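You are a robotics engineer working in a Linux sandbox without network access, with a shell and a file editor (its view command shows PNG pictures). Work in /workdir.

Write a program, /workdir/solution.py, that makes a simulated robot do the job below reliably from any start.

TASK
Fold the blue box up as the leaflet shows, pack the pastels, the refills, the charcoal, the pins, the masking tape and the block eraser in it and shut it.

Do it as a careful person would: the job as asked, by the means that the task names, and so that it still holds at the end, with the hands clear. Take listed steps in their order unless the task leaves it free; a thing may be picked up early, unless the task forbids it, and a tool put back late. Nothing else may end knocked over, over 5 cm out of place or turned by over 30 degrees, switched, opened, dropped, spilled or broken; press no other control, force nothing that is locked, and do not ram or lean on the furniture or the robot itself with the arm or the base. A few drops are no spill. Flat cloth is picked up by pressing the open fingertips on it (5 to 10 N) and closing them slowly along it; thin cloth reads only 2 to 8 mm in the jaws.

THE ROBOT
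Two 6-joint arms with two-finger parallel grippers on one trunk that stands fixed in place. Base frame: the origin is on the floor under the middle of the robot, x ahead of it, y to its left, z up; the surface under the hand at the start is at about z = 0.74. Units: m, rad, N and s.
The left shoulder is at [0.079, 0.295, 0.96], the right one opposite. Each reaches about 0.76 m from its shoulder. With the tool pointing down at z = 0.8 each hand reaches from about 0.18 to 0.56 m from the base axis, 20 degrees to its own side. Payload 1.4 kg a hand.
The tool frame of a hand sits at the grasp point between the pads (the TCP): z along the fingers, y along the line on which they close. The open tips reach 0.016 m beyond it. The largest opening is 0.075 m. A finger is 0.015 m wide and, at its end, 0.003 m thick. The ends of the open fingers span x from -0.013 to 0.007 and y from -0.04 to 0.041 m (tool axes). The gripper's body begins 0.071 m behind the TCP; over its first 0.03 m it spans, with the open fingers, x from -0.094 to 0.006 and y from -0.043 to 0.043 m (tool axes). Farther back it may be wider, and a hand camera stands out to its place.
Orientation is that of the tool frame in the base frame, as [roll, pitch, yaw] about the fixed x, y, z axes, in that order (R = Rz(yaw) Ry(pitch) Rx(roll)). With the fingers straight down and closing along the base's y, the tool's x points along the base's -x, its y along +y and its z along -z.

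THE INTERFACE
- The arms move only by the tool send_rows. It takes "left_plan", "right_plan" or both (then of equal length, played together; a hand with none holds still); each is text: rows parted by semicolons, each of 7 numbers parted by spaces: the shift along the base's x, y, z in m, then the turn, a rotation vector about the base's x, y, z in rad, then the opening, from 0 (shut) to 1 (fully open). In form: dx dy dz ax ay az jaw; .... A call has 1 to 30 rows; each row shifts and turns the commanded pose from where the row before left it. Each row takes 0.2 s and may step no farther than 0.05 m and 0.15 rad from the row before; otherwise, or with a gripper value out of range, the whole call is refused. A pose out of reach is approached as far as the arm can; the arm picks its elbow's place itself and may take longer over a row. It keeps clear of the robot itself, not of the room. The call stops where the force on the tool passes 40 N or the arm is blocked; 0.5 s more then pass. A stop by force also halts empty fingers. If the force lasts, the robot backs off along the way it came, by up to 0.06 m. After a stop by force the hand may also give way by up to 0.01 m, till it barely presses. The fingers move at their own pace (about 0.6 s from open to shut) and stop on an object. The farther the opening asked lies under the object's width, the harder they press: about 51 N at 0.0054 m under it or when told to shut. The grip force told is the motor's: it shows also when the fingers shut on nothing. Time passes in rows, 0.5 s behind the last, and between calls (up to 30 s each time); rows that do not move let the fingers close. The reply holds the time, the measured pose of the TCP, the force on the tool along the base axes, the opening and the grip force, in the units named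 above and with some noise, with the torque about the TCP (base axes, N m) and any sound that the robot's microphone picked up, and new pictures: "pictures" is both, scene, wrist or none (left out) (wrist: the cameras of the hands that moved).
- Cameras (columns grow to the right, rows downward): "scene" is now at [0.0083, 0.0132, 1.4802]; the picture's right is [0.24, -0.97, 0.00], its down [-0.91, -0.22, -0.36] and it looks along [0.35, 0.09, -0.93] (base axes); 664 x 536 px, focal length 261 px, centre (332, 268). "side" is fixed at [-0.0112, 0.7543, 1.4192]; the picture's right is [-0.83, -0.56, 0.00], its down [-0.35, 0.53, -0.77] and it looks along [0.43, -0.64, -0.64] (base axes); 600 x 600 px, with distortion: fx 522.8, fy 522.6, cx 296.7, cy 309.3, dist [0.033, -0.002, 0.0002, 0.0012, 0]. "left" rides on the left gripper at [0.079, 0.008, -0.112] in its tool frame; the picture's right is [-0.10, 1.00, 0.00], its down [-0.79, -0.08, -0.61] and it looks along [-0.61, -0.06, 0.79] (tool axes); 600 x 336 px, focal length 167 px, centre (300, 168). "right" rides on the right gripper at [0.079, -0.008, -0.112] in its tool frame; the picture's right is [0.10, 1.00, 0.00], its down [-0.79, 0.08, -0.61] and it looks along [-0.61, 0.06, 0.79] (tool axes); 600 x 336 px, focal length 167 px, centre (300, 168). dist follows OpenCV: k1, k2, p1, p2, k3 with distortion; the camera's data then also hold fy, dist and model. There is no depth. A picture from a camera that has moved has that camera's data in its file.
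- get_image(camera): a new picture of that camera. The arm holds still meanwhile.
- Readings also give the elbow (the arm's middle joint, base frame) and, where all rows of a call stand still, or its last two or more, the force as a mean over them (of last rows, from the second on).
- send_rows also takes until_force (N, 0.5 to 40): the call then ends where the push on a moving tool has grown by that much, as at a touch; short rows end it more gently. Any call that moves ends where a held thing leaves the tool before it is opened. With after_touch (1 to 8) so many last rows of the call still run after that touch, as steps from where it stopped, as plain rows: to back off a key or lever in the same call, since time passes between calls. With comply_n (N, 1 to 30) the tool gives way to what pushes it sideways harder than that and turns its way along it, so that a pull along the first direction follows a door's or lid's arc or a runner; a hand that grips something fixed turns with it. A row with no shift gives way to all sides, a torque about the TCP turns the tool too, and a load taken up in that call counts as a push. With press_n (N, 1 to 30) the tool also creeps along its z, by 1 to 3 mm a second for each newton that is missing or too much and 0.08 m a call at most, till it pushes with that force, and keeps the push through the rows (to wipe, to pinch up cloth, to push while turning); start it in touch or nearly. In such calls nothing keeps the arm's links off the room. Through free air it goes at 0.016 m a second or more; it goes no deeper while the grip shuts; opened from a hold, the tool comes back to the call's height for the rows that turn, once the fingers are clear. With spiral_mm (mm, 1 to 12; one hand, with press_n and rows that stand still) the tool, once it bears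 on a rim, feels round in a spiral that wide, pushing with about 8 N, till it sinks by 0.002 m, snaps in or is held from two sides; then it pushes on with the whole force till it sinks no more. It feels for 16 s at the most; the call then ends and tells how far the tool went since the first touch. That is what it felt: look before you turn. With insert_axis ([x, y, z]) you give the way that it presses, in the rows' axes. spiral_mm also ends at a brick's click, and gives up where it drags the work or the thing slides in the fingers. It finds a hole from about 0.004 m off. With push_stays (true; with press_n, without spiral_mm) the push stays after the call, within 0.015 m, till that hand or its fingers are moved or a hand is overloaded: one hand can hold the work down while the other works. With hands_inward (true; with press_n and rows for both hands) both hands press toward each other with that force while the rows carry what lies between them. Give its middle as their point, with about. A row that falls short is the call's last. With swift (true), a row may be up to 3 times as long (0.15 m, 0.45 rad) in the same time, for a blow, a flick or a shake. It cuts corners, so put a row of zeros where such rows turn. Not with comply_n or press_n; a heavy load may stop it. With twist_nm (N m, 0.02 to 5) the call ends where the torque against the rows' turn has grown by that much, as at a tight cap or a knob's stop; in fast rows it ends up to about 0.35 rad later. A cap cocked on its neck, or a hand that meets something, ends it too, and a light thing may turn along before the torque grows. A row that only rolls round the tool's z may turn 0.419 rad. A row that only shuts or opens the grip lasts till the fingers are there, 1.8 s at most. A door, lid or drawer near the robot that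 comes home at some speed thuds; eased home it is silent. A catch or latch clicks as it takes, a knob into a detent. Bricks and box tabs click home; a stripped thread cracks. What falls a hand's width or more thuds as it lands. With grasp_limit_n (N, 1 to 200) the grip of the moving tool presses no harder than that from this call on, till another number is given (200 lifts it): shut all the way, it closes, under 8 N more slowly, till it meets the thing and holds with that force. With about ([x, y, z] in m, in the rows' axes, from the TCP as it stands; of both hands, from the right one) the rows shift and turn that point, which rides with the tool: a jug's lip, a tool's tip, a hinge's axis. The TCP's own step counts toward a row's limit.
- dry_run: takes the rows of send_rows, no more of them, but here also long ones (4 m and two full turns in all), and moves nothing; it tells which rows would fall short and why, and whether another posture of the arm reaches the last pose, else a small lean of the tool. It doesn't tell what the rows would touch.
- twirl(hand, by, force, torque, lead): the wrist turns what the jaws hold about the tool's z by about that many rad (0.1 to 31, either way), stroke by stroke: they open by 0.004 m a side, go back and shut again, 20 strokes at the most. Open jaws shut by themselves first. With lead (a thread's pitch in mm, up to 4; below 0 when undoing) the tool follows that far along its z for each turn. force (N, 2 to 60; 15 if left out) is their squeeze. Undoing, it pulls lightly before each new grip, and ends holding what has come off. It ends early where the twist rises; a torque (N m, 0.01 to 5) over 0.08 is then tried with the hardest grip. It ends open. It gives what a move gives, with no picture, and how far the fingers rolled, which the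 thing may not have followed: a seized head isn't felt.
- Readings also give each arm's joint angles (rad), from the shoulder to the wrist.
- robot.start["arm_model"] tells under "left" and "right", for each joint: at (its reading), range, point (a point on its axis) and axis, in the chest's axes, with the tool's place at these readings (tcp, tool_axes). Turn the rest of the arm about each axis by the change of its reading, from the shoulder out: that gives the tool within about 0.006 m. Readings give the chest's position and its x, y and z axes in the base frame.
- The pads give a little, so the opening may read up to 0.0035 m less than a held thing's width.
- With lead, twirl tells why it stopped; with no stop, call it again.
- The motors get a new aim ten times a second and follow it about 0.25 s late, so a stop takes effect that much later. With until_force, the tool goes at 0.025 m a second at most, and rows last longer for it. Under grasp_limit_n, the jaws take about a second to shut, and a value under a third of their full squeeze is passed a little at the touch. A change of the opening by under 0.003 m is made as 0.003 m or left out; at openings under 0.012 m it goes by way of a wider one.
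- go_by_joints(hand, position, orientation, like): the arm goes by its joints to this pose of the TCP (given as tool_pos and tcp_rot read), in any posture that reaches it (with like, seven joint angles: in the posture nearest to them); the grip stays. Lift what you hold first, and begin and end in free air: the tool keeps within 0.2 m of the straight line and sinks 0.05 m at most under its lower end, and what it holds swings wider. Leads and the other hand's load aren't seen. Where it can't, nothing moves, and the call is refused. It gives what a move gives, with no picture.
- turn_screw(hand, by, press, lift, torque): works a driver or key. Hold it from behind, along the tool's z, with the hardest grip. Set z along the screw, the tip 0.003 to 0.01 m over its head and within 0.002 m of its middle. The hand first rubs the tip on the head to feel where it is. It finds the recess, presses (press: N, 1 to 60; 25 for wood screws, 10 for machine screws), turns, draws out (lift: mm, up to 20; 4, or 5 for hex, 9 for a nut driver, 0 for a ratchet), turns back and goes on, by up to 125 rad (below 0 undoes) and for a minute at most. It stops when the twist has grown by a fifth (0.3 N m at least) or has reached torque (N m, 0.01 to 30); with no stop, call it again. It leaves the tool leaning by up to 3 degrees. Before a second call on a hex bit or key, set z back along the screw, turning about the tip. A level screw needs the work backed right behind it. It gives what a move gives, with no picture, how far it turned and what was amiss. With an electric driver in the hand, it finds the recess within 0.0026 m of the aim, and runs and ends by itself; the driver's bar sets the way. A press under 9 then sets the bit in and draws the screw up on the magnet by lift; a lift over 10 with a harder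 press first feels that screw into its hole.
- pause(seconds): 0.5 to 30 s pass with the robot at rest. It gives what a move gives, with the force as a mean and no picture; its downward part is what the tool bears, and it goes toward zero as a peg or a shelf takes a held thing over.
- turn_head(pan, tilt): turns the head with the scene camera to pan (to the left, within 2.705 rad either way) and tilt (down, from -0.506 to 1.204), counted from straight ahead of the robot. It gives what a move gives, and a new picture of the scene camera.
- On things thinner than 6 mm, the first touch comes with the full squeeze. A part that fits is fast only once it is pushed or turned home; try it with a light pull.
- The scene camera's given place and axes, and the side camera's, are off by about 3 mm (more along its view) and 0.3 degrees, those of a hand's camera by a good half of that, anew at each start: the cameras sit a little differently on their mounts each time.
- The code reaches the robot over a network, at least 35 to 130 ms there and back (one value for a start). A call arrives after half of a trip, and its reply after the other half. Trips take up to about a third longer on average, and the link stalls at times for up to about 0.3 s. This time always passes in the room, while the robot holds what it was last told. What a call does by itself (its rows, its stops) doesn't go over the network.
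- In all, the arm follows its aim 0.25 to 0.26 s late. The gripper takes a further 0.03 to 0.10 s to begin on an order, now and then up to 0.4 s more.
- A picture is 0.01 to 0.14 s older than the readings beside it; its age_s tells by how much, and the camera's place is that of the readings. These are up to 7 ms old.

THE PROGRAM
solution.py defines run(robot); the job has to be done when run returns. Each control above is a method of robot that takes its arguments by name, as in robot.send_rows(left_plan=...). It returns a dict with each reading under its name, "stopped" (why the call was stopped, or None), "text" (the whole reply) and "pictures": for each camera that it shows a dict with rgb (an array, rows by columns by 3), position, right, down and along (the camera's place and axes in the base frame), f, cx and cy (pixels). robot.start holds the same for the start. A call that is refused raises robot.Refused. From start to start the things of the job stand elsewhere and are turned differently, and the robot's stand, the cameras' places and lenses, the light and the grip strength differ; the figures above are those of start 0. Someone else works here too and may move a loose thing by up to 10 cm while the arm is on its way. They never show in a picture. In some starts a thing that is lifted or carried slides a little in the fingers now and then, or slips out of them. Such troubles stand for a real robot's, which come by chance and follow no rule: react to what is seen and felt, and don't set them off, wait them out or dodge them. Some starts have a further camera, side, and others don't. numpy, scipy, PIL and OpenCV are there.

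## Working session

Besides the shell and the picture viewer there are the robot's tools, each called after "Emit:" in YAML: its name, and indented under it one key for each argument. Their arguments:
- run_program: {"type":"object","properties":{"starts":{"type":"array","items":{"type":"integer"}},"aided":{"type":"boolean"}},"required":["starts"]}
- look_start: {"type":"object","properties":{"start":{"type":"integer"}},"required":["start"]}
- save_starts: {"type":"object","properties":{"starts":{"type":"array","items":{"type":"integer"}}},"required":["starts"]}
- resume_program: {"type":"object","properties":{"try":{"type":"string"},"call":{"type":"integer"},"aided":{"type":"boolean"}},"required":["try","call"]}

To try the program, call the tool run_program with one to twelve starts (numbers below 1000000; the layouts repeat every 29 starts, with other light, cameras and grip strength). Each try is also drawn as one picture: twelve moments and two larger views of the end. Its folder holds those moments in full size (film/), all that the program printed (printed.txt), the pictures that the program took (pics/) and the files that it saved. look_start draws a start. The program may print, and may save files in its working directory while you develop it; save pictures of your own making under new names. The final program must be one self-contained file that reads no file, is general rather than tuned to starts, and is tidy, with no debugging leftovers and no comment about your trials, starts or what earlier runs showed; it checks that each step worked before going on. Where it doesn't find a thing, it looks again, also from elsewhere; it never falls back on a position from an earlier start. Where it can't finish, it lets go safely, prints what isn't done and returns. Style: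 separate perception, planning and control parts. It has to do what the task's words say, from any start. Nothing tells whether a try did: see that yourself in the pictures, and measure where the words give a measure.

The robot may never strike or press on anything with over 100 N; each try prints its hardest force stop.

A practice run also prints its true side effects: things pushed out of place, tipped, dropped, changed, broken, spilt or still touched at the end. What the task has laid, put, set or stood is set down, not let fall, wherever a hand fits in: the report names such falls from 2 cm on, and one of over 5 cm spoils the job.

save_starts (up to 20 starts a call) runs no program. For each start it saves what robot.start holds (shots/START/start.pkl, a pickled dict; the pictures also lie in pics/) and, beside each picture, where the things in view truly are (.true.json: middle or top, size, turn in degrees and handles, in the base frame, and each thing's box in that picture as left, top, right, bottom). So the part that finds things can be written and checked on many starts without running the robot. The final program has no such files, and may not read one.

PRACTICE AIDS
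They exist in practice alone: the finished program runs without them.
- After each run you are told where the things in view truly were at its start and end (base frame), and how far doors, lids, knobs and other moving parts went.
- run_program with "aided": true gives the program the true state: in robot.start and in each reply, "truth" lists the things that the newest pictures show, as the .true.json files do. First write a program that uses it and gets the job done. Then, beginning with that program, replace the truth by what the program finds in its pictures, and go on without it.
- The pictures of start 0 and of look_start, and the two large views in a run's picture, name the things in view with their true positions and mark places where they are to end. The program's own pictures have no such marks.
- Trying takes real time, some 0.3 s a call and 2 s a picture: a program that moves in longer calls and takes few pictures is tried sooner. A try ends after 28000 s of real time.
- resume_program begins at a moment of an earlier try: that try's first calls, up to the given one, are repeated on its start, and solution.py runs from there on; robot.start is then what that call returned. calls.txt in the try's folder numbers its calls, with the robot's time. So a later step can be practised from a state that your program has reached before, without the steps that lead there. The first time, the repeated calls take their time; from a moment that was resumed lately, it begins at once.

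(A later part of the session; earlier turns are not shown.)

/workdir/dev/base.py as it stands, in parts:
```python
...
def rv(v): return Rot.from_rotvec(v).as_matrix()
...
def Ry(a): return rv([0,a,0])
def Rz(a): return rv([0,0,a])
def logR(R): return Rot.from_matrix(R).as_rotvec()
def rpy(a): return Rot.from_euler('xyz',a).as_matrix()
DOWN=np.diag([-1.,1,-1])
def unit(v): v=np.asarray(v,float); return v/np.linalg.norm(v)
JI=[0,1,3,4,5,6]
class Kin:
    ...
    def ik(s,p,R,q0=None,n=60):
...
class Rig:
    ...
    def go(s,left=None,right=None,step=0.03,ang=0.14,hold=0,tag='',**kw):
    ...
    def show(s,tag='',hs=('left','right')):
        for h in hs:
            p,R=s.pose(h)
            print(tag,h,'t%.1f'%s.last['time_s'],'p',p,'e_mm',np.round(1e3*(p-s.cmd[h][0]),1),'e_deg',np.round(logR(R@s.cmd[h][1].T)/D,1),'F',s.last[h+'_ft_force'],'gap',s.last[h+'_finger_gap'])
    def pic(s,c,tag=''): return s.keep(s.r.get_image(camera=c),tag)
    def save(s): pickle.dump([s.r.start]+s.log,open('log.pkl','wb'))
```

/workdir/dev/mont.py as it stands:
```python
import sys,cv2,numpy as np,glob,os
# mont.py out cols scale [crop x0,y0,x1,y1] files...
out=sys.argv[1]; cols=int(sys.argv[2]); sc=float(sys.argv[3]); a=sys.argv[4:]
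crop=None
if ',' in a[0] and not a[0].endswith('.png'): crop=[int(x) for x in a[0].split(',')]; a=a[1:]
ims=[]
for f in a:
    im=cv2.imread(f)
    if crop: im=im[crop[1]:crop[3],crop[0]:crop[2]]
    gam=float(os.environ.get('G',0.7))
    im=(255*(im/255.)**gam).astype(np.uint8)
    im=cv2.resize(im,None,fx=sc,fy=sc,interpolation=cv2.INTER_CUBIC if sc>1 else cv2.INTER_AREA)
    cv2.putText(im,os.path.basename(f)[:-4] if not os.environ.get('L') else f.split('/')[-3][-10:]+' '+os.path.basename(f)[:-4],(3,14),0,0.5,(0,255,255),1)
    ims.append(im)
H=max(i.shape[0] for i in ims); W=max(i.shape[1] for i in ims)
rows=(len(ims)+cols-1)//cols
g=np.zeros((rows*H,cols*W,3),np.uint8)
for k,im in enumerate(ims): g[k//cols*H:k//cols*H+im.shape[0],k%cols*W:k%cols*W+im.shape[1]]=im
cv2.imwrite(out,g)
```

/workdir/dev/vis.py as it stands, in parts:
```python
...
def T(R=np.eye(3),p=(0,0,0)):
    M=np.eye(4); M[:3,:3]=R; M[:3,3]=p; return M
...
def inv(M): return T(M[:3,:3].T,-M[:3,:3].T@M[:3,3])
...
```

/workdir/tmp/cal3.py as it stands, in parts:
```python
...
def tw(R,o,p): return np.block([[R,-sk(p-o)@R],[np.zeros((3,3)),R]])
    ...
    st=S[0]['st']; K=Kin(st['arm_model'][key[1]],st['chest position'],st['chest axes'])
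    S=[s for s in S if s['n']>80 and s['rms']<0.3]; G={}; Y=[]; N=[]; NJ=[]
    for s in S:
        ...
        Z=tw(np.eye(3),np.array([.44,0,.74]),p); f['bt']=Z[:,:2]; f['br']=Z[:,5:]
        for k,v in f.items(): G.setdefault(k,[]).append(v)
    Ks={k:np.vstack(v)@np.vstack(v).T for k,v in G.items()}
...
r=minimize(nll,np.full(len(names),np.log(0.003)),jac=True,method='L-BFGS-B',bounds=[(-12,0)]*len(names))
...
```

```bash
cd /workdir; sed -i "s/if s\['n'\]>80 and s\['rms'\]<0.3\]/if s['n']>80 and s['rms']<0.3 and s['q'][2]>0.65]/; /print('    ',{n/d" tmp/cal3.py; python3 tmp/cal3.py; cat > tmp/cal5.py <<'EOF'
s=open('tmp/cal3.py').read()
a=s.index("        f={}"); b=s.index("        for k,v in f.items()")
s=s[:a]+"""        f={}
        f['wrist']=J[:,3:]; f['arm']=J[:,:3]; f['h2']=np.c_[J*np.sin(2*q),J*np.cos(2*q)]
        f['lag']=J*np.tanh(lag/0.003); f['g']=J*g; f['gs']=J*np.tanh(g/0.1)
        Z=tw(np.eye(3),p,p); f['wt']=Z[:,:3]; f['wr']=Z[:,3:]
        f['wtlin']=np.hstack([Z[:,:3]*x for x in (p-[.44,0,.85])/0.1])
        Z=tw(R,p,p); f['tt']=Z[:,:3]; f['tr']=Z[:,3:]
        f['r0']=tw(np.eye(3),P[0],p)[:,3:]
        f['pure']=np.vstack([np.zeros((3,3)),J[3:,3:]])
        f['rad']=np.r_[unit([*(p-P[0])[:2],0]),0,0,0][:,None]
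"""+s[b:]
exec(s)
for y,Ks,G,key in sets:
    C=sum(np.exp(2*t)*Ks[n] for t,n in zip(r.x,names))+1e-10*np.eye(len(y)); Ci=np.linalg.inv(C); a=Ci@y
    print('    ',{n:np.round(np.exp(2*t)*np.vstack(G[n]).T@a*1e3,1).tolist() for t,n in zip(r.x,names) if n in ('wrist','wt','r0','g','gs','lag','rad','tt')})
EOF
python3 tmp/cal5.py
```

```text
-4208.709810889538 {'off0': 0.07, 'g0': 3.0, 'off1': 12.12, 'g1': 0.35, 'off2': 4.88, 'g2': 1.15, 'off3': 36.16, 'g3': 5.11, 'off4': 17.87, 'g4': 3.71, 'off5': 44.2, 'g5': 3.0, 'h1': 1.54, 'h2': 0.01, 'h3': 0.01, 'h5': 0.33, 'lag': 1.33, 'laglin': 0.01, 'gsign': 2.52, 'c3': 0.02, 'c3d': 0.02, 'c6': 3.21, 'pure': 0.03, 'purep': 0.01, 'wt': 0.93, 'wr': 0.02, 'tt': 0.57, 'tr': 2.35, 't0': 0.93, 'r0': 11.23, 't1': 0.02, 'r1': 1.68, 't2': 0.01, 'r2': 0.01, 't3': 0.51, 'r3': 0.01, 't4': 0.67, 'r4': 0.01, 't5': 0.45, 'r5': 0.59, 'ct': 0.57, 'cr': 0.06, 'bt': 6.41, 'br': 0.04, 'meas': 4.0, 'jn': 1.37, 'pn': 0.01, 'rn': 1.03}
(6, 'left') LOO [0.81 0.93 0.45 0.08 0.12 0.14]
(6, 'right') LOO [0.9  0.95 0.4  0.11 0.13 0.15]
(15, 'left') LOO [0.93 1.21 0.64 0.1  0.2  0.15]
(15, 'right') LOO [0.9  0.81 0.79 0.11 0.12 0.16]
(22, 'left') LOO [0.77 1.15 0.47 0.12 0.19 0.2 ]
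(22, 'right') LOO [0.95 1.15 0.91 0.25 0.16 0.28]
-4195.26781213955 {'wrist': 34.02, 'arm': 6.65, 'h2': 1.2, 'lag': 1.38, 'g': 0.71, 'gs': 3.13, 'wt': 5.47, 'wr': 0.01, 'wtlin': 0.23, 'tt': 0.83, 'tr': 2.36, 'r0': 11.47, 'pure': 0.01, 'rad': 0.03, 'meas': 3.8, 'jn': 1.4, 'pn': 0.01, 'rn': 1.18}
(6, 'left') LOO [0.83 0.93 0.42 0.09 0.13 0.14]
(6, 'right') LOO [0.86 0.95 0.44 0.11 0.12 0.15]
(15, 'left') LOO [0.93 1.16 0.77 0.08 0.22 0.13]
(15, 'right') LOO [0.9  0.84 0.8  0.12 0.11 0.16]
(22, 'left') LOO [0.81 1.11 0.52 0.13 0.18 0.19]
(22, 'right') LOO [0.92 1.21 0.96 0.27 0.18 0.3 ]
     {'wrist': [-53.2, -14.4, -18.7], 'lag': [-0.2, -0.6, -0.1, -0.9, -0.9, -0.9], 'g': [0.0, 0.7, -0.3, 0.3, 0.1, 0.0], 'gs': [0.0, 2.3, -2.1, 2.8, 2.9, 0.0], 'wt': [-16.3, 0.1, -1.5], 'tt': [1.4, 0.4, 0.7], 'r0': [6.5, -21.7, 2.9], 'rad': [-0.0]}
     {'wrist': [-24.9, -14.6, 91.8], 'lag': [-0.3, -1.3, -0.3, -1.4, -2.1, -1.5], 'g': [0.0, 0.9, 0.7, 0.1, 0.1, 0.0], 'gs': [0.0, 0.5, 1.7, 4.2, 1.5, 0.0], 'wt': [-1.6, -3.4, -0.9], 'tt': [0.0, 0.0, -0.9], 'r0': [-0.5, -24.2, -6.2], 'rad': [-0.0]}
     {'wrist': [38.7, 18.1, -38.8], 'lag': [0.0, -1.2, 0.3, -0.3, -1.2, -1.4], 'g': [0.0, 0.5, 0.5, 0.3, 0.1, 0.0], 'gs': [0.0, 1.3, 0.3, 2.8, 1.6, 0.1], 'wt': [8.3, -4.2, -3.5], 'tt': [0.3, 0.2, -1.1], 'r0': [7.4, -21.1, -1.6], 'rad': [-0.0]}
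     {'wrist': [-35.2, 27.9, -14.1], 'lag': [-0.1, -0.9, -0.1, -1.6, -1.5, -1.8], 'g': [0.0, 0.6, 0.1, 0.2, -0.0, -0.0], 'gs': [0.0, 0.6, -0.7, 1.1, 2.5, -0.0], 'wt': [-8.3, -1.1, -0.6], 'tt': [0.9, 0.6, -1.2], 'r0': [-1.7, -12.9, 11.8], 'rad': [0.0]}
     {'wrist': [-8.7, 0.9, -30.9], 'lag': [-0.5, -1.1, -0.4, -2.3, -2.5, -2.9], 'g': [0.0, 0.2, 0.3, 0.3, 0.1, 0.0], 'gs': [0.0, 0.2, 0.3, 4.4, 3.0, 0.0], 'wt': [-1.5, -2.4, -1.4], 'tt': [-1.1, 0.7, 0.7], 'r0': [3.2, -9.0, 0.5], 'rad': [-0.0]}
     {'wrist': [32.9, 16.9, -11.2], 'lag': [-0.1, -0.7, -1.2, 0.1, -1.4, -1.0], 'g': [0.0, 0.3, 0.2, 0.2, 0.1, -0.0], 'gs': [0.0, 0.3, -0.2, 1.5, 4.0, -0.1], 'wt': [8.0, -0.8, -1.0], 'tt': [0.4, 0.1, -0.9], 'r0': [0.5, -5.4, 5.2], 'rad': [-0.0]}
```

```bash
cd /workdir; cat > tmp/lag.py <<'EOF'
exec(open('dev/base.py').read())
out=pickle.load(open('tmp/cal.pkl','rb'))
np.set_printoptions(precision=1)
for key in out:
    S=out[key]; st=S[0]['st']; K=Kin(st['arm_model'][key[1]],st['chest position'],st['chest axes'])
    A=[];Sg=[]
    for a,s in zip(S,S[1:]):
        qc,_=K.ik(*s['cmd'],s['q']); p1,R1=s['cmd']; p0,R0=a['cmd']
        qp,_=K.ik(p1+(p0-p1)*0.15,rv(logR(R0@R1.T)*0.15)@R1,qc)
        A.append((qc-s['q'])*1e3); Sg.append((qc-qp))
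        if key==(6,'left'): print(A[-1],Sg[-1]*1e3,s['F'])
    A=np.array(A); Sg=np.array(Sg)
    print(key)
    for sg in(1,-1): print('   ',sg,np.array([np.median(A[Sg[:,j]*sg>0.008,j]) for j in range(6)]),np.array([np.std(A[Sg[:,j]*sg>0.008,j]) for j in range(6)]))
EOF
python3 tmp/lag.py
```

```text
[  3.5   2.3  -5.1 -11.4  18.2  -2.7] [ 69.2 -28.  131.2 -74.4 104.6 -92.7] [0.2, -0.6, -1.4]
[-1.8 -2.4 -2.9 -2.1 -6.5 21.1] [-42.    4.2  22.7 -26.4 -13.2 302.5] [-0.1, -0.9, 0.6]
[ -0.3   6.3  -8.9  22.5 -10.6 -13.1] [ -36.5   75.  -152.9  258.9  -88.9 -294.6] [-6.1, 1.9, 1.0]
[ -2.2   9.1 -12.5  17.5   6.6  17.8] [  34.1  138.5 -224.5  202.8   59.5  184.5] [-6.9, 5.3, 1.0]
[ -0.6   7.2 -16.   21.6 -17.  -12.3] [ -43.1   46.1  -77.9   32.3 -108.7 -101.3] [-9.1, 2.2, -0.8]
[ 2.1 -6.8  1.4  5.1  7.2 11.7] [  5.4 -43.2  53.2  36.9  44.1  11.4] [7.6, -2.8, -1.0]
[ -1.4   8.  -11.2  -9.2   5.3  -9.9] [ 37.1  51.1 -69.8 -75.5   4.9 -37.1] [-8.0, 7.7, -0.9]
[ 5.2 13.2 -5.8 10.  15.1 -1. ] [ 37.8  24.1  34.3  30.3 110.5  -8.6] [1.0, -0.7, 2.5]
[  5.8   0.1 -12.1  -1.   -4.9  24.4] [ -7.2 -70.  128.7 -68.9 -38.5 228.2] [-0.1, -0.9, -2.8]
[  5.4  -0.7 -15.3   6.3  11.5  -5.3] [  -5.6  -88.5  183.7  -85.4   38.5 -236.9] [6.1, -8.3, -1.1]
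[  5.8  -2.7  -4.7  -8.1 -13.1  -2.5] [ -69.8  -17.    61.4  -58.2 -208.2 -181.3] [3.6, -2.8, -0.1]
[  0.6  12.3 -10.9  16.7   6.3  24. ] [ -38.5  193.1 -337.9  372.8   11.5  392.7] [-5.7, 6.4, 0.3]
[ 4.7  6.2 -6.9 17.3 -5.7 -5.9] [ -10.4   42.1  -70.7   86.  -143.7 -228.1] [-3.7, 0.9, 1.0]
[  3.7 -12.4  20.  -20.4   8.8  22.7] [-48.4 -54.5  48.6 -18.1  28.4 165. ] [5.4, -1.9, 0.4]
[  3.8  30.9 -33.7  26.9   3.7  20.8] [  59.9  273.  -472.2  301.5   -7.5   37.2] [0.7, -0.2, 0.2]
[  2.6   4.   -5.7  -9.  -14.2  -5.1] [ -86.4   11.9   -3.7    0.4  -94.7 -103.5] [-1.3, 1.3, -0.2]
[  6.5  -0.4 -11.8  -3.9  18.2  -0.5] [ 82.    0.3 -14.9 -17.1 108.2 -40. ] [0.2, 0.1, -2.7]
[13.1  1.5 -7.4  1.3 11.4 34.5] [-82.4 -16.1  68.5 -14.4   2.5 163.8] [3.4, -2.0, -1.6]
[ 8.3  5.4 -9.4 13.8 -1.5 -0.3] [  60.   185.6 -356.9  248.6  -39.9 -220.5] [-7.0, 9.4, -1.6]
[ 6.6  4.6 -8.6 -5.2 14.9 24.4] [  2.4  17.7  12.  -75.9 115.1 218. ] [-6.6, 5.7, 0.5]
[ 4.  -6.3 -1.  20.7 -4.4 20.4] [-13.5 -10.6  31.8  41.  -35.6   4.1] [5.5, -5.1, -2.6]
(6, 'left')
    1 [ 3.8  7.2 -5.1 17.4 11.5 22.7] [3.6 7.3 8.8 6.  4.6 5.7]
    -1 [  3.2  -1.7 -11.2  -4.6  -6.5  -5.1] [4.1 4.7 7.5 7.  5.  4.4]
(6, 'right')
    1 [ -1.8  12.5 -11.3  21.2   9.5  15.6] [ 2.2  6.3 10.4  9.8  4.2  5. ]
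    -1 [  1.   -0.4 -22.   -5.8 -13.8 -14.4] [ 2.6  4.9 10.5 10.3  4.2  6.3]
(15, 'left')
    1 [-2.4  7.5  2.8  8.3  8.3 11.3] [2.  5.3 7.1 8.3 2.9 3.7]
    -1 [ -2.3  -3.8  -2.7 -14.5 -14.7 -12.3] [1.7 4.  8.9 6.6 3.8 1.8]
(15, 'right')
    1 [ 1.9 12.2  0.5 12.6 11.6 16.5] [1.9 6.4 7.7 7.1 4.3 2. ]
    -1 [  1.8   1.   -8.1 -15.9  -9.   -9.9] [ 2.6  4.1 13.   6.9  3.3  4.9]
(22, 'left')
    1 [ 1.6 10.  -6.8 19.6 12.2  9.1] [4.8 6.2 7.3 8.7 5.4 4. ]
    -1 [  1.3   3.6 -15.5 -13.6 -12.7 -14.5] [ 2.8  6.3 10.5  8.2  4.5  3.8]
(22, 'right')
    1 [  -1.9    4.4  -22.9  835.1  258.4 -960.4] [175.5 319.  424.1 454.1 314.4 510.7]
    -1 [  75.4  211.1    5.    53.8   87.3 -934.9] [251.5 267.  551.6 429.3 327.6 549.3]
```

```bash
cd /workdir; cat runs/004_start22/printed.txt; python3 - <<'EOF'
exec(open('dev/base.py').read())
L=pickle.load(open('runs/004_start22/log.pkl','rb'))
for r in L[1:]:
    if r['tag']=='calright':
        h='right'; p=np.array(r[h+'_tool_pos']); R=rpy(r[h+'_tcp_rot'])
        print(r['time_s'],np.round(1e3*(p-r['cmd'][h][0]),1),np.round(logR(R@r['cmd'][h][1].T)/D,1),[l for l in r['text'].split('\n') if not l.startswith(('left','right','chest','head','time'))])
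EOF
```

```text
66.9 [5.6 6.5 1.9] [ 1.5 -1.2 -0.5] []
68.9 [-1.6 -1.3 -5.9] [-1.1  0.1  0.2] []
71.2 [1.  2.8 0.9] [ 0.6 -0.6  1. ] []
73.9 [-3.2  1.3 -2.8] [ 0.2  0.6 -0.6] []
77.0 [-0.7 -0.5  0.8] [-0.7 -0.2 -0.1] []
78.5 [-39.4  39.5 -25. ] [ 13.2  83.1 -89.8] []
81.3 [-37.8 145.9 -13.2] [ 23.4   2.6 -37.4] []
83.8 [-31.9 147.5  -9. ] [ 18.   34.3 -24.5] []
86.0 [-35.  150.3  -3. ] [ 41.5  16.7 -13.5] []
87.7 [-32.9 149.2  -3.9] [ 33.7  27.8 -15.2] []
88.9 [-141.2  198.4   41.4] [ 62.9  30.8 -60.1] []
92.0 [-152.1  210.    29.5] [ 41.9  -3.8 -50.7] []
93.0 [ 3.4 46.2 51.6] [ 44.1  -2.2 -59.7] []
95.1 [ 6.7 44.6 47.6] [ 43.    3.  -61.4] []
97.2 [ 1.6 44.4 43.8] [ 44.4  -5.2 -57.8] []
100.8 [ 4.  44.5 47.1] [ 54.6  24.9 -45.6] []
103.2 [ 3.3 44.1 48.2] [ 36.9  61.1 -18.5] []
105.1 [ 2.9 46.5 44.2] [ 31.2  35.3 -58.5] []
107.5 [ 1.5 44.3 43.5] [ 58.   -7.6 -44.4] []
109.2 [ 2.7 45.7 48.4] [ 67.    3.6 -34.8] []
110.7 [ 5.7 44.4 50.7] [ 62.8  18.  -37.2] []
112.9 [ 1.9 41.2 43.8] [ 43.8  -4.9 -58.9] []
```

```bash
cd /workdir; python3 - <<'EOF'
exec(open('dev/base.py').read())
L=pickle.load(open('runs/004_start22/log.pkl','rb'))
for r in L[1:]:
    if r['tag']=='calright' and r['time_s'] in(77.0,78.5,88.9,93.0): print({k:v for k,v in r.items() if k not in('pictures','truth','text') and not k.startswith(('left','chest'))},'\n')
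EOF
```

```text
{'stopped': None, 'time_s': 77.0, 'right_tool_pos': [0.4612, 0.1805, 0.8088], 'right_tcp_rot': [2.386, -0.145, 2.923], 'right_ft_force': [-10.6, -7.8, 1.6], 'right_wrist_torque': [-0.12, -0.03, -0.02], 'right_finger_gap': 0.0749, 'right_grip_force': 0.0, 'right_joint angles': [0.684, 1.3, 0.0, 0.693, 0.565, 1.038, 1.122], 'right_elbow': [0.273, -0.1259, 1.0299], "right joints allow a turn about the tool's z of": [0.873, -3.316], 'head pan, tilt': [0.208, 1.087], 'cmd': {'left': [array([0.25, 0.45, 1.  ]), array([[-1.,  0.,  0.],
       [ 0.,  1.,  0.],
       [ 0.,  0., -1.]])], 'right': [array([0.4619, 0.181 , 0.808 ]), array([[-0.9656,  0.2567,  0.0421],
       [ 0.2115,  0.6808,  0.7012],
       [ 0.1513,  0.686 , -0.7117]])]}, 'tag': 'calright'} 

{'stopped': None, 'time_s': 78.5, 'right_tool_pos': [0.4673, 0.1732, 0.8079], 'right_tcp_rot': [2.395, 0.108, -3.075], 'right_ft_force': [-1.1, -1.6, 0.7], 'right_wrist_torque': [0.03, -0.04, -0.02], 'right_finger_gap': 0.0749, 'right_grip_force': 0.0, 'right_joint angles': [0.682, 1.47, 0.0, 0.3, 0.81, 1.038, 0.731], 'right_elbow': [0.2789, -0.1222, 0.9869], 'right hand out of reach, approached as far as the arm can': 'row 4 (row 4: the arm is stretched; short by 0.004 m and 0.14 rad)', "right joints allow a turn about the tool's z of": [1.222, 0.0], 'head pan, tilt': [0.208, 1.087], 'cmd': {'left': [array([0.25, 0.45, 1.  ]), array([[-1.,  0.,  0.],
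       [ 0.,  1.,  0.],
       [ 0.,  0., -1.]])], 'right': [array([0.5067, 0.1337, 0.8329]), array([[ 0.6304, -0.7632,  0.1419],
       [-0.6555, -0.4255,  0.6239],
       [-0.4158, -0.4864, -0.7685]])]}, 'tag': 'calright'} 

{'stopped': None, 'time_s': 88.9, 'right_tool_pos': [0.3476, 0.2674, 0.8711], 'right_tcp_rot': [2.751, 0.517, -2.868], 'right_ft_force': [-1.4, -4.1, 0.6], 'right_wrist_torque': [0.05, -0.02, -0.07], 'right_finger_gap': 0.0749, 'right_grip_force': 0.1, 'right_joint angles': [1.075, 1.288, 0.0, 0.314, 0.904, 1.634, 0.675], 'right_elbow': [0.1901, -0.0589, 1.034], 'right hand out of reach, approached as far as the arm can': 'row 3 (row 3: the arm is stretched; short by 0.018 m and 0.122 rad)', "right joints allow a turn about the tool's z of": [1.396, 0.0], 'head pan, tilt': [0.208, 1.087], 'cmd': {'left': [array([0.25, 0.45, 1.  ]), array([[-1.,  0.,  0.],
       [ 0.,  1.,  0.],
       [ 0.,  0., -1.]])], 'right': [array([0.4888, 0.069 , 0.8297]), array([[ 0.1192, -0.8013,  0.5863],
       [-0.9853, -0.1681, -0.0294],
       [ 0.1221, -0.5742, -0.8096]])]}, 'tag': 'calright'} 

{'stopped': None, 'time_s': 93.0, 'right_tool_pos': [0.3451, 0.2038, 0.866], 'right_tcp_rot': [2.211, -0.113, 2.066], 'right_ft_force': [-3.1, -6.8, 1.9], 'right_wrist_torque': [0.08, -0.07, 0.08], 'right_finger_gap': 0.0749, 'right_grip_force': 0.1, 'right_joint angles': [1.112, 0.674, 0.0, 1.815, -0.211, 1.991, 2.047], 'right_elbow': [0.142, -0.1341, 1.1661], 'right hand out of reach, approached as far as the arm can': 'row 2 (row 2: joint 6 at its end (1 is at the shoulder); short by 0.03 m and 0.017 rad)', "right joints allow a turn about the tool's z of": [0.0, -4.189], 'head pan, tilt': [0.208, 1.087], 'cmd': {'left': [array([0.25, 0.45, 1.  ]), array([[-1.,  0.,  0.],
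       [ 0.,  1.,  0.],
       [ 0.,  0., -1.]])], 'right': [array([0.3417, 0.1576, 0.8144]), array([[-0.9733, -0.1145,  0.199 ],
       [-0.0548,  0.9575,  0.2831],
       [-0.2229,  0.2646, -0.9382]])]}, 'tag': 'calright'} 
```

```bash
cd /workdir; cat > dev/e3.py <<'EOF'
def run(robot):
    g=Rig(robot)
    try:
        rng=np.random.default_rng(1)
        P={'left':np.array([0.42,0.13,0.82]),'right':np.array([0.42,-0.13,0.82])}
        R={'left':Rz(-60*D)@Ry(-25*D)@DOWN,'right':Rz(60*D)@Ry(-25*D)@DOWN}
        g.go(**{h:(P[h],R[h],0) for h in P})
        for i in range(60):
            a=[0.002,0.005,0.015][i//20]
            g.go(**{h:(P[h]+rng.normal(0,a,3),rv(rng.normal(0,a*3,3))@R[h],0) for h in P},tag='m',hold=i%2*3)
        g.go(**{h:(P[h],R[h],0) for h in P})
        for z in list(np.arange(0.775,0.7249,-0.004))+list(np.arange(0.73,0.78,0.004)):
            g.go(**{h:(np.r_[P[h][:2],z],R[h],0) for h in P},tag='p'); g.show('%.3f'%z)
        g.pic('side'); g.pic('scene')
    finally: g.save()
EOF
cat dev/base.py dev/vis.py dev/e3.py > solution.py
```

```text
(no output)
```

Emit:
run_program:
  starts: [14]

```text
start 14: the program ran to its end; ended at 99 s after 90 calls; force stops 1, the hardest at 45 N; side effects: none; picture: runs/005_start14/film.png
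truly, at the start (base frame, m): blue box middle [0.481, 0.011, 0.741], turned 3.0 degrees; pastels middle [0.65, 0.409, 0.753], turned 94.0 degrees; blue box inside top [0.481, 0.013, 0.743], turned 3.0 degrees; refills middle [0.379, -0.25, 0.753], turned -91.0 degrees; charcoal middle [0.565, 0.409, 0.753], turned 84.0 degrees; pins middle [0.464, -0.258, 0.753], turned -101.0 degrees; masking tape middle [0.48, 0.41, 0.754], turned 93.0 degrees; block eraser middle [0.549, -0.266, 0.753], turned -92.0 degrees; blue box left front ear middle [0.367, -0.096, 0.741], turned to -0.0 degrees (shut 90.0, open 0.0); blue box left side middle [0.361, 0.004, 0.741], turned to 0.0 degrees (shut 90.0, open 0.0); blue box wall top middle [0.488, -0.114, 0.741], turned to -0.0 degrees (shut 90.0, open 0.0); blue box front wall middle [0.487, -0.087, 0.741], turned to -0.0 degrees (shut 90.0, open 0.0); blue box inner wall middle [0.49, -0.14, 0.741], turned to 0.0 degrees (shut 90.0, open 0.0); cork pad middle [0.464, -0.258, 0.742], turned -95.0 degrees; blue box left back ear middle [0.356, 0.101, 0.741], turned to 0.0 degrees (shut 90.0, open 0.0); blue box back wall middle [0.476, 0.108, 0.741], turned to -0.0 degrees (shut 90.0, open 0.0)
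truly, at the end (base frame, m): blue box middle [0.482, 0.011, 0.742], turned 3.0 degrees; pastels middle [0.65, 0.409, 0.753], turned 94.0 degrees; blue box inside top [0.482, 0.013, 0.743], turned 3.0 degrees; refills middle [0.379, -0.25, 0.753], turned -91.0 degrees; charcoal middle [0.565, 0.409, 0.753], turned 84.0 degrees; pins middle [0.464, -0.258, 0.753], turned -101.0 degrees; masking tape middle [0.48, 0.41, 0.754], turned 93.0 degrees; block eraser middle [0.549, -0.266, 0.753], turned -92.0 degrees; blue box back wall middle [0.476, 0.109, 0.742], turned to -0.2 degrees (shut 90.0, open 0.0); blue box left front ear middle [0.368, -0.096, 0.742], turned to -0.0 degrees (shut 90.0, open 0.0); blue box left back ear middle [0.356, 0.101, 0.742], turned to 0.0 degrees (shut 90.0, open 0.0); blue box inner wall middle [0.491, -0.14, 0.742], turned to 0.7 degrees (shut 90.0, open 0.0); blue box wall top middle [0.489, -0.114, 0.742], turned to -0.5 degrees (shut 90.0, open 0.0); blue box lid middle [0.471, 0.201, 0.741], turned to 0.2 degrees (shut 90.0, open 0.0); blue box left lid wing middle [0.361, 0.197, 0.742], turned to 0.8 degrees (shut 90.0, open 0.0); blue box front wall middle [0.487, -0.087, 0.742], turned to -0.1 degrees (shut 90.0, open 0.0)
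truly, parts that move: blue box left front ear turns from 90 (shut) to 0 (open) degrees: -0 at the start, -0 to -0 on the way, -0 at the end; blue box left side turns from 90 (shut) to 0 (open) degrees: 0 at the start, 0 to 0 on the way, 0 at the end; blue box wall top turns from 90 (shut) to 0 (open) degrees: -0 at the start, -0.5 to -0 on the way, -0.5 at the end; blue box front wall turns from 90 (shut) to 0 (open) degrees: -0 at the start, -0.1 to -0 on the way, -0.1 at the end; blue box inner wall turns from 90 (shut) to 0 (open) degrees: 0 at the start, 0 to 0.7 on the way, 0.7 at the end; blue box left back ear turns from 90 (shut) to 0 (open) degrees: 0 at the start, 0 to 0 on the way, 0 at the end; blue box back wall turns from 90 (shut) to 0 (open) degrees: -0 at the start, -0.2 to -0 on the way, -0.2 at the end; blue box lid turns from 90 (shut) to 0 (open) degrees: 0 at the start, 0 to 0.3 on the way, 0.2 at the end
e_mm [ 0.8  2.1 23.1] e_deg [0.3 0.4 0.8] F [-0.1, 1.2, 21.2] gap 0.0
0.738 right t90.4 p [ 0.4179 -0.1286  0.7612] e_mm [-2.1  1.4 23.2] e_deg [ 1.3  1.2 -0.5] F [-2.3, -3.6, 20.6] gap 0.0005
0.742 left t91.2 p [0.4211 0.132  0.7621] e_mm [ 1.1  2.  20.1] e_deg [0.3 0.4 0.8] F [-4.9, 2.3, 15.3] gap 0.0
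0.742 right t91.2 p [ 0.4184 -0.1289  0.7621] e_mm [-1.6  1.1 20.1] e_deg [ 1.3  1.  -0.6] F [0.0, -1.1, 11.9] gap 0.0005
0.746 left t92.1 p [0.4215 0.1321 0.7632] e_mm [ 1.5  2.1 17.2] e_deg [0.3 0.3 0.9] F [-1.3, 0.4, 6.0] gap 0.0
0.746 right t92.1 p [ 0.4185 -0.1284  0.7635] e_mm [-1.5  1.6 17.5] e_deg [ 1.3  0.9 -0.6] F [-0.1, -0.8, 4.5] gap 0.0003
0.750 left t92.9 p [0.4215 0.1315 0.7647] e_mm [ 1.5  1.5 14.7] e_deg [0.3 0.3 0.7] F [3.9, -1.2, -1.1] gap 0.0
0.750 right t92.9 p [ 0.4191 -0.1286  0.7646] e_mm [-0.9  1.4 14.6] e_deg [ 1.3  0.9 -0.5] F [1.0, -0.1, -2.2] gap 0.0
0.754 left t93.7 p [0.4195 0.1325 0.7674] e_mm [-0.5  2.5 13.4] e_deg [0.4 0.7 0.9] F [3.7, -1.3, -3.4] gap 0.0
0.754 right t93.7 p [ 0.416  -0.1302  0.7683] e_mm [-4.  -0.2 14.3] e_deg [ 0.9  1.6 -0.5] F [3.3, 1.6, -4.0] gap 0.0
0.758 left t94.6 p [0.4189 0.1328 0.7715] e_mm [-1.1  2.8 13.5] e_deg [0.5 0.8 0.8] F [1.9, 0.9, -4.0] gap 0.0
0.758 right t94.6 p [ 0.415  -0.1299  0.7711] e_mm [-5.   0.1 13.1] e_deg [ 0.9  1.7 -0.5] F [0.5, 0.4, -3.4] gap 0.0
0.762 left t95.4 p [0.4186 0.1326 0.775 ] e_mm [-1.4  2.6 13. ] e_deg [0.6 0.9 0.8] F [0.3, 0.8, -4.1] gap 0.0
0.762 right t95.4 p [ 0.4149 -0.1301  0.7751] e_mm [-5.1 -0.1 13.1] e_deg [ 0.9  1.7 -0.5] F [0.6, -0.7, -3.4] gap 0.0
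0.766 left t96.2 p [0.4187 0.1328 0.7793] e_mm [-1.3  2.8 13.3] e_deg [0.6 0.9 0.8] F [1.0, -0.1, -4.2] gap 0.0
0.766 right t96.2 p [ 0.4154 -0.1296  0.7791] e_mm [-4.6  0.4 13.1] e_deg [ 0.9  1.7 -0.5] F [0.1, -0.3, -4.9] gap 0.0
0.770 left t97.0 p [0.4187 0.1331 0.7837] e_mm [-1.3  3.1 13.7] e_deg [0.6 0.9 0.8] F [1.0, 0.3, -3.9] gap 0.0
0.770 right t97.0 p [ 0.4158 -0.1299  0.7836] e_mm [-4.2  0.1 13.6] e_deg [ 0.9  1.6 -0.6] F [1.3, 0.9, -3.9] gap 0.0
0.774 left t97.9 p [0.4181 0.1331 0.7875] e_mm [-1.9  3.1 13.5] e_deg [0.5 1.  0.8] F [0.7, -1.0, -4.1] gap 0.0
0.774 right t97.9 p [ 0.4145 -0.1304  0.787 ] e_mm [-5.5 -0.4 13. ] e_deg [ 0.8  1.7 -0.5] F [0.8, -0.3, -4.1] gap 0.0
0.778 left t98.7 p [0.4181 0.1331 0.7911] e_mm [-1.9  3.1 13.1] e_deg [0.5 1.  0.8] F [0.9, 0.3, -3.4] gap 0.0
0.778 right t98.7 p [ 0.4152 -0.1304  0.7922] e_mm [-4.8 -0.4 14.2] e_deg [ 0.9  1.6 -0.6] F [0.2, 0.4, -4.0] gap 0.0
```

```bash
cd /workdir; head -32 runs/005_start14/printed.txt | cut -c1-120 | grep -v left; cat > tmp/lag2.py <<'EOF'
exec(open('dev/base.py').read())
L=pickle.load(open('runs/005_start14/log.pkl','rb')); st=L[0]
np.set_printoptions(precision=1)
for r in L[1:]:
    if r['stopped']: print(r['text'][:400])
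for h in('left','right'):
    K=Kin(st['arm_model'][h],st['chest position'],st['chest axes'])
    S=[r for r in L[1:] if r['tag']=='m']
    q=np.array([K.ik(np.array(r[h+'_tool_pos']),rpy(r[h+'_tcp_rot']),np.array(r[h+'_joint angles'])[JI])[0] for r in S]); qc=np.array([K.ik(*r['cmd'][h],a)[0] for r,a in zip(S,q)])
    for j in range(6):
        def sim(x):
            y=q[0,j]; o=[]
            for i in range(1,len(q)): o.append(np.clip(q[i-1,j],qc[i,j]-x[0]-x[1],qc[i,j]-x[0]+x[1])-q[i,j])
            return np.array(o)*1e3
        x=least_squares(sim,[0,0.004]).x; e=sim(x)
        print(h,j,'bias,delta',x*1e3,'res',np.array([e[:19].std(),e[19:39].std(),e[39:].std()]))
    if h=='left':
        for i in range(20,45): print((qc[i]-qc[i-1])*1e3,(qc[i]-q[i])*1e3)
EOF
python3 tmp/lag2.py;  python3 dev/mont.py tmp/a.png 2 1.3 runs/005_start14/pics/0[89]*.png
```

```text
0.775 right t77.8 p [ 0.4151 -0.1319  0.7776] e_mm [-4.9 -1.9  2.6] e_deg [ 0.1  1.  -0.1] F [0.2, 0.7, 2.8] gap 0.0
0.771 right t78.7 p [ 0.4174 -0.1308  0.773 ] e_mm [-2.6 -0.8  2. ] e_deg [ 0.3  0.5 -0.1] F [-2.1, -0.1, 2.4] gap 0.0
0.767 right t79.5 p [ 0.4183 -0.1304  0.7692] e_mm [-1.7 -0.4  2.2] e_deg [0.4 0.3 0. ] F [-0.8, 0.6, 3.3] gap 0.0
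0.763 right t80.3 p [ 0.4185 -0.1311  0.7658] e_mm [-1.5 -1.1  2.8] e_deg [ 0.4  0.3 -0.1] F [-0.3, 0.2, 2.7] gap 0.0
0.759 right t81.1 p [ 0.4179 -0.1312  0.7628] e_mm [-2.1 -1.2  3.8] e_deg [ 0.4  0.4 -0.1] F [-4.7, -1.8, 11.1] gap 0.0
0.755 right t82.0 p [ 0.4176 -0.131   0.7614] e_mm [-2.4 -1.   6.4] e_deg [ 0.4  0.5 -0. ] F [-5.8, -3.0, 19.0] gap 0.0
0.751 right t82.8 p [ 0.4172 -0.1303  0.7604] e_mm [-2.8 -0.3  9.4] e_deg [ 0.5  0.8 -0.2] F [-7.0, -4.2, 26.8] gap 0.0
0.747 right t83.6 p [ 0.4159 -0.1305  0.7578] e_mm [-4.1 -0.5 10.8] e_deg [ 0.5  1.2 -0.2] F [-5.3, -3.8, 30.8] gap 0.0
0.743 right t84.5 p [ 0.4148 -0.1309  0.755 ] e_mm [-5.2 -0.9 12. ] e_deg [ 0.5  1.5 -0.2] F [-6.6, -5.4, 37.4] gap 0.0
STOP p stopped in row 1 (right hand): the force on the tool passed its limit at 45 N (the readings are from after the st
0.739 right t85.4 p [ 0.4179 -0.1288  0.7615] e_mm [-2.1  1.2 22.5] e_deg [ 1.3  0.9 -0.6] F [-5.2, -2.7, 17.6] gap 0.00
0.735 right t86.3 p [ 0.4179 -0.1289  0.7602] e_mm [-2.1  1.1 25.2] e_deg [ 1.2  1.1 -0.5] F [-5.6, -3.5, 23.7] gap 0.00
0.731 right t87.1 p [ 0.417  -0.1292  0.7581] e_mm [-3.   0.8 27.1] e_deg [ 1.   1.3 -0.5] F [-5.4, -4.8, 29.5] gap 0.00
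0.727 right t87.9 p [ 0.4159 -0.1298  0.7555] e_mm [-4.1  0.2 28.5] e_deg [ 1.   1.8 -0.6] F [-5.7, -4.5, 34.1] gap 0.00
0.730 right t88.8 p [ 0.4162 -0.1294  0.7561] e_mm [-3.8  0.6 26.1] e_deg [ 1.   1.6 -0.5] F [-3.2, -4.5, 31.1] gap 0.00
0.734 right t89.6 p [ 0.4181 -0.1289  0.7598] e_mm [-1.9  1.1 25.8] e_deg [ 1.3  1.2 -0.5] F [-5.9, -4.3, 28.3] gap 0.00
time_s: 85.4
left_tool_pos: [0.4206, 0.1319, 0.7614]
left_tcp_rot: [-3.142, 0.429, 2.108]
left_ft_force: [-5.5, 3.1, 18.5]
left_wrist_torque: [0.1, 0.07, -0.03]
left_finger_gap: 0.0
left_grip_force: 42.4
left_joint angles: [0.391, 0.602, 0.0, 1.988, 0.201, 1.318, -0.597]
left_elbow: [0.217, 0.235, 1.178]
right_tool_pos: [0.4179, -0.1288, 0.7615]
right_tcp_rot: [3.114, 0.447, -2.116]
right_ft_force
left 0 bias,delta [0.7 1.4] res [1.5 2.6 2.4]
left 1 bias,delta [0.6 4.7] res [2.1 2.1 4. ]
left 2 bias,delta [-0.7  2.9] res [4.2 3.2 3.4]
left 3 bias,delta [ 1.  14.8] res [ 3.5  4.3 10.6]
left 4 bias,delta [ 1.6 11.4] res [1.6 2.1 3.7]
left 5 bias,delta [ 0.8 11.4] res [1.8 3.3 5.1]
[-20.2  20.1 -33.1  31.6 -39.4  -4.2] [ -2.   10.1 -10.9  20.6 -17.2  -8.1]
[ 20.9 -22.5  28.4 -41.9  40.   19.4] [ 1.7 -4.1  1.  -8.6 13.   9. ]
[  5.5  26.7 -32.4  34.4  -7.6  -7.4] [ 0.4  6.2 -7.7 18.9  5.   0.7]
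[-15.5  24.6   1.8 -20.    6.3 -11.7] [ 2.9  3.9 -6.8  1.  10.  -4.5]
[ 19.4 -49.   57.7 -24.7  21.7  33.4] [  5.3  -8.5   5.6 -15.8  15.8  14.4]
[-16.9   3.2 -10.7   3.3 -33.4 -23.5] [ 1.4 -4.  -0.  -6.9 -8.2 -4.7]
[ 16.4 -10.7  17.2 -27.7  23.3  13.3] [  4.6  -5.7   3.1 -14.1  12.7   6.3]
[ -1.1  19.6 -19.2   7.4  -1.1  15.3] [ 2.5  3.1 -2.5 -1.8  9.5 13.3]
[-32.5   7.5  20.4 -23.3  -4.5 -39.8] [  0.3   1.9   2.5 -12.1   5.  -10.7]
[ -3.4 -24.1 -17.2  55.4 -37.7   7.8] [ -0.2  -5.1  -2.2   6.9 -11.   -0.3]
[  5.5  21.6 -18.2  -7.3  31.5   6.9] [ 2.6  6.  -4.7  1.1 14.6  5.9]
[ -6.8 -11.7  34.9 -22.3 -20.8  -2.4] [ 2.5 -3.8  0.7 -6.  -4.7  4.7]
[ 33.8   0.  -36.5  51.7  32.5  -4.3] [ 2.3 -3.9  1.8 11.4 14.8 -1.4]
[ -8.1   2.3  21.1 -50.9   3.7  -7.2] [ 1.  -2.3  3.6 -8.2 11.3 -7.2]
[  9.9  38.3 -26.8 -12.    4.1  13.1] [ 1.2  6.6 -4.6 -6.5 11.2  2.7]
[-11.  -34.4   0.6  55.4 -14.1  -6.9] [-5.5 -4.4 -1.3 13.  -1.5 -2.4]
[-19.2  25.5 -37.9  10.6 -22.7  -6. ] [ -4.4   2.8   2.   12.1 -11.9  -7.5]
[  7.7 -10.   19.7 -10.4  21.3  34.9] [-2.4 -5.7 -0.5  1.6  8.8  3.9]
[-10.8  -7.   -6.8  44.9  -1.6 -45.1] [ -3.7  -4.7  -1.6  16.2   7.  -17.5]
[ 11.7 -22.2  35.4 -49.1 -24.5  -4.5] [ -2.1  -0.4  -1.9  -8.6 -10.7 -12.1]
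[ -19.3   44.  -145.3  219.2  -12.     2.4] [ -5.3   6.4  -4.7  45.6 -10.4  -7.6]
[ -15.1   31.2   18.1 -114.4  -34.2 -105.3] [ -2.4   3.1   5.7 -10.1  -8.1 -11.5]
[  27.5  -86.9  209.  -138.5   84.2  119.4] [ -1.2  -8.3   7.4 -24.8  15.6  15.6]
[ -31.5   46.5 -177.1  114.4  -79.5   10. ] [-1.1  1.7 -1.8 13.6 -5.4  3.6]
[ 142.2  -30.7  208.2 -263.3   99.1  121.3] [  2.   -9.4   8.1 -37.1  19.8  17. ]
right 0 bias,delta [0.7 0.9] res [1.7 1.4 2.6]
right 1 bias,delta [4.4 4.9] res [2.5 2.3 2.5]
right 2 bias,delta [-5.   3.6] res [3.6 4.2 5.1]
right 3 bias,delta [ 0.6 14.9] res [ 2.7  5.4 10.6]
right 4 bias,delta [-0.3 11.9] res [2.4 3.1 4.5]
right 5 bias,delta [-1.3  9.5] res [2.  2.3 3.2][ WARN:0@0.007] global loadsave.cpp:275 findDecoder imread_('runs/005_start14/pics/0[89]*.png'): can't open/read file: check file path/integrity
Traceback (most recent call last):
  File "/workdir/dev/mont.py", line 11, in <module>
    im=(255*(im/255.)**gam).astype(np.uint8)
             ~~^~~~~
TypeError: unsupported operand type(s) for /: 'NoneType' and 'float'
```

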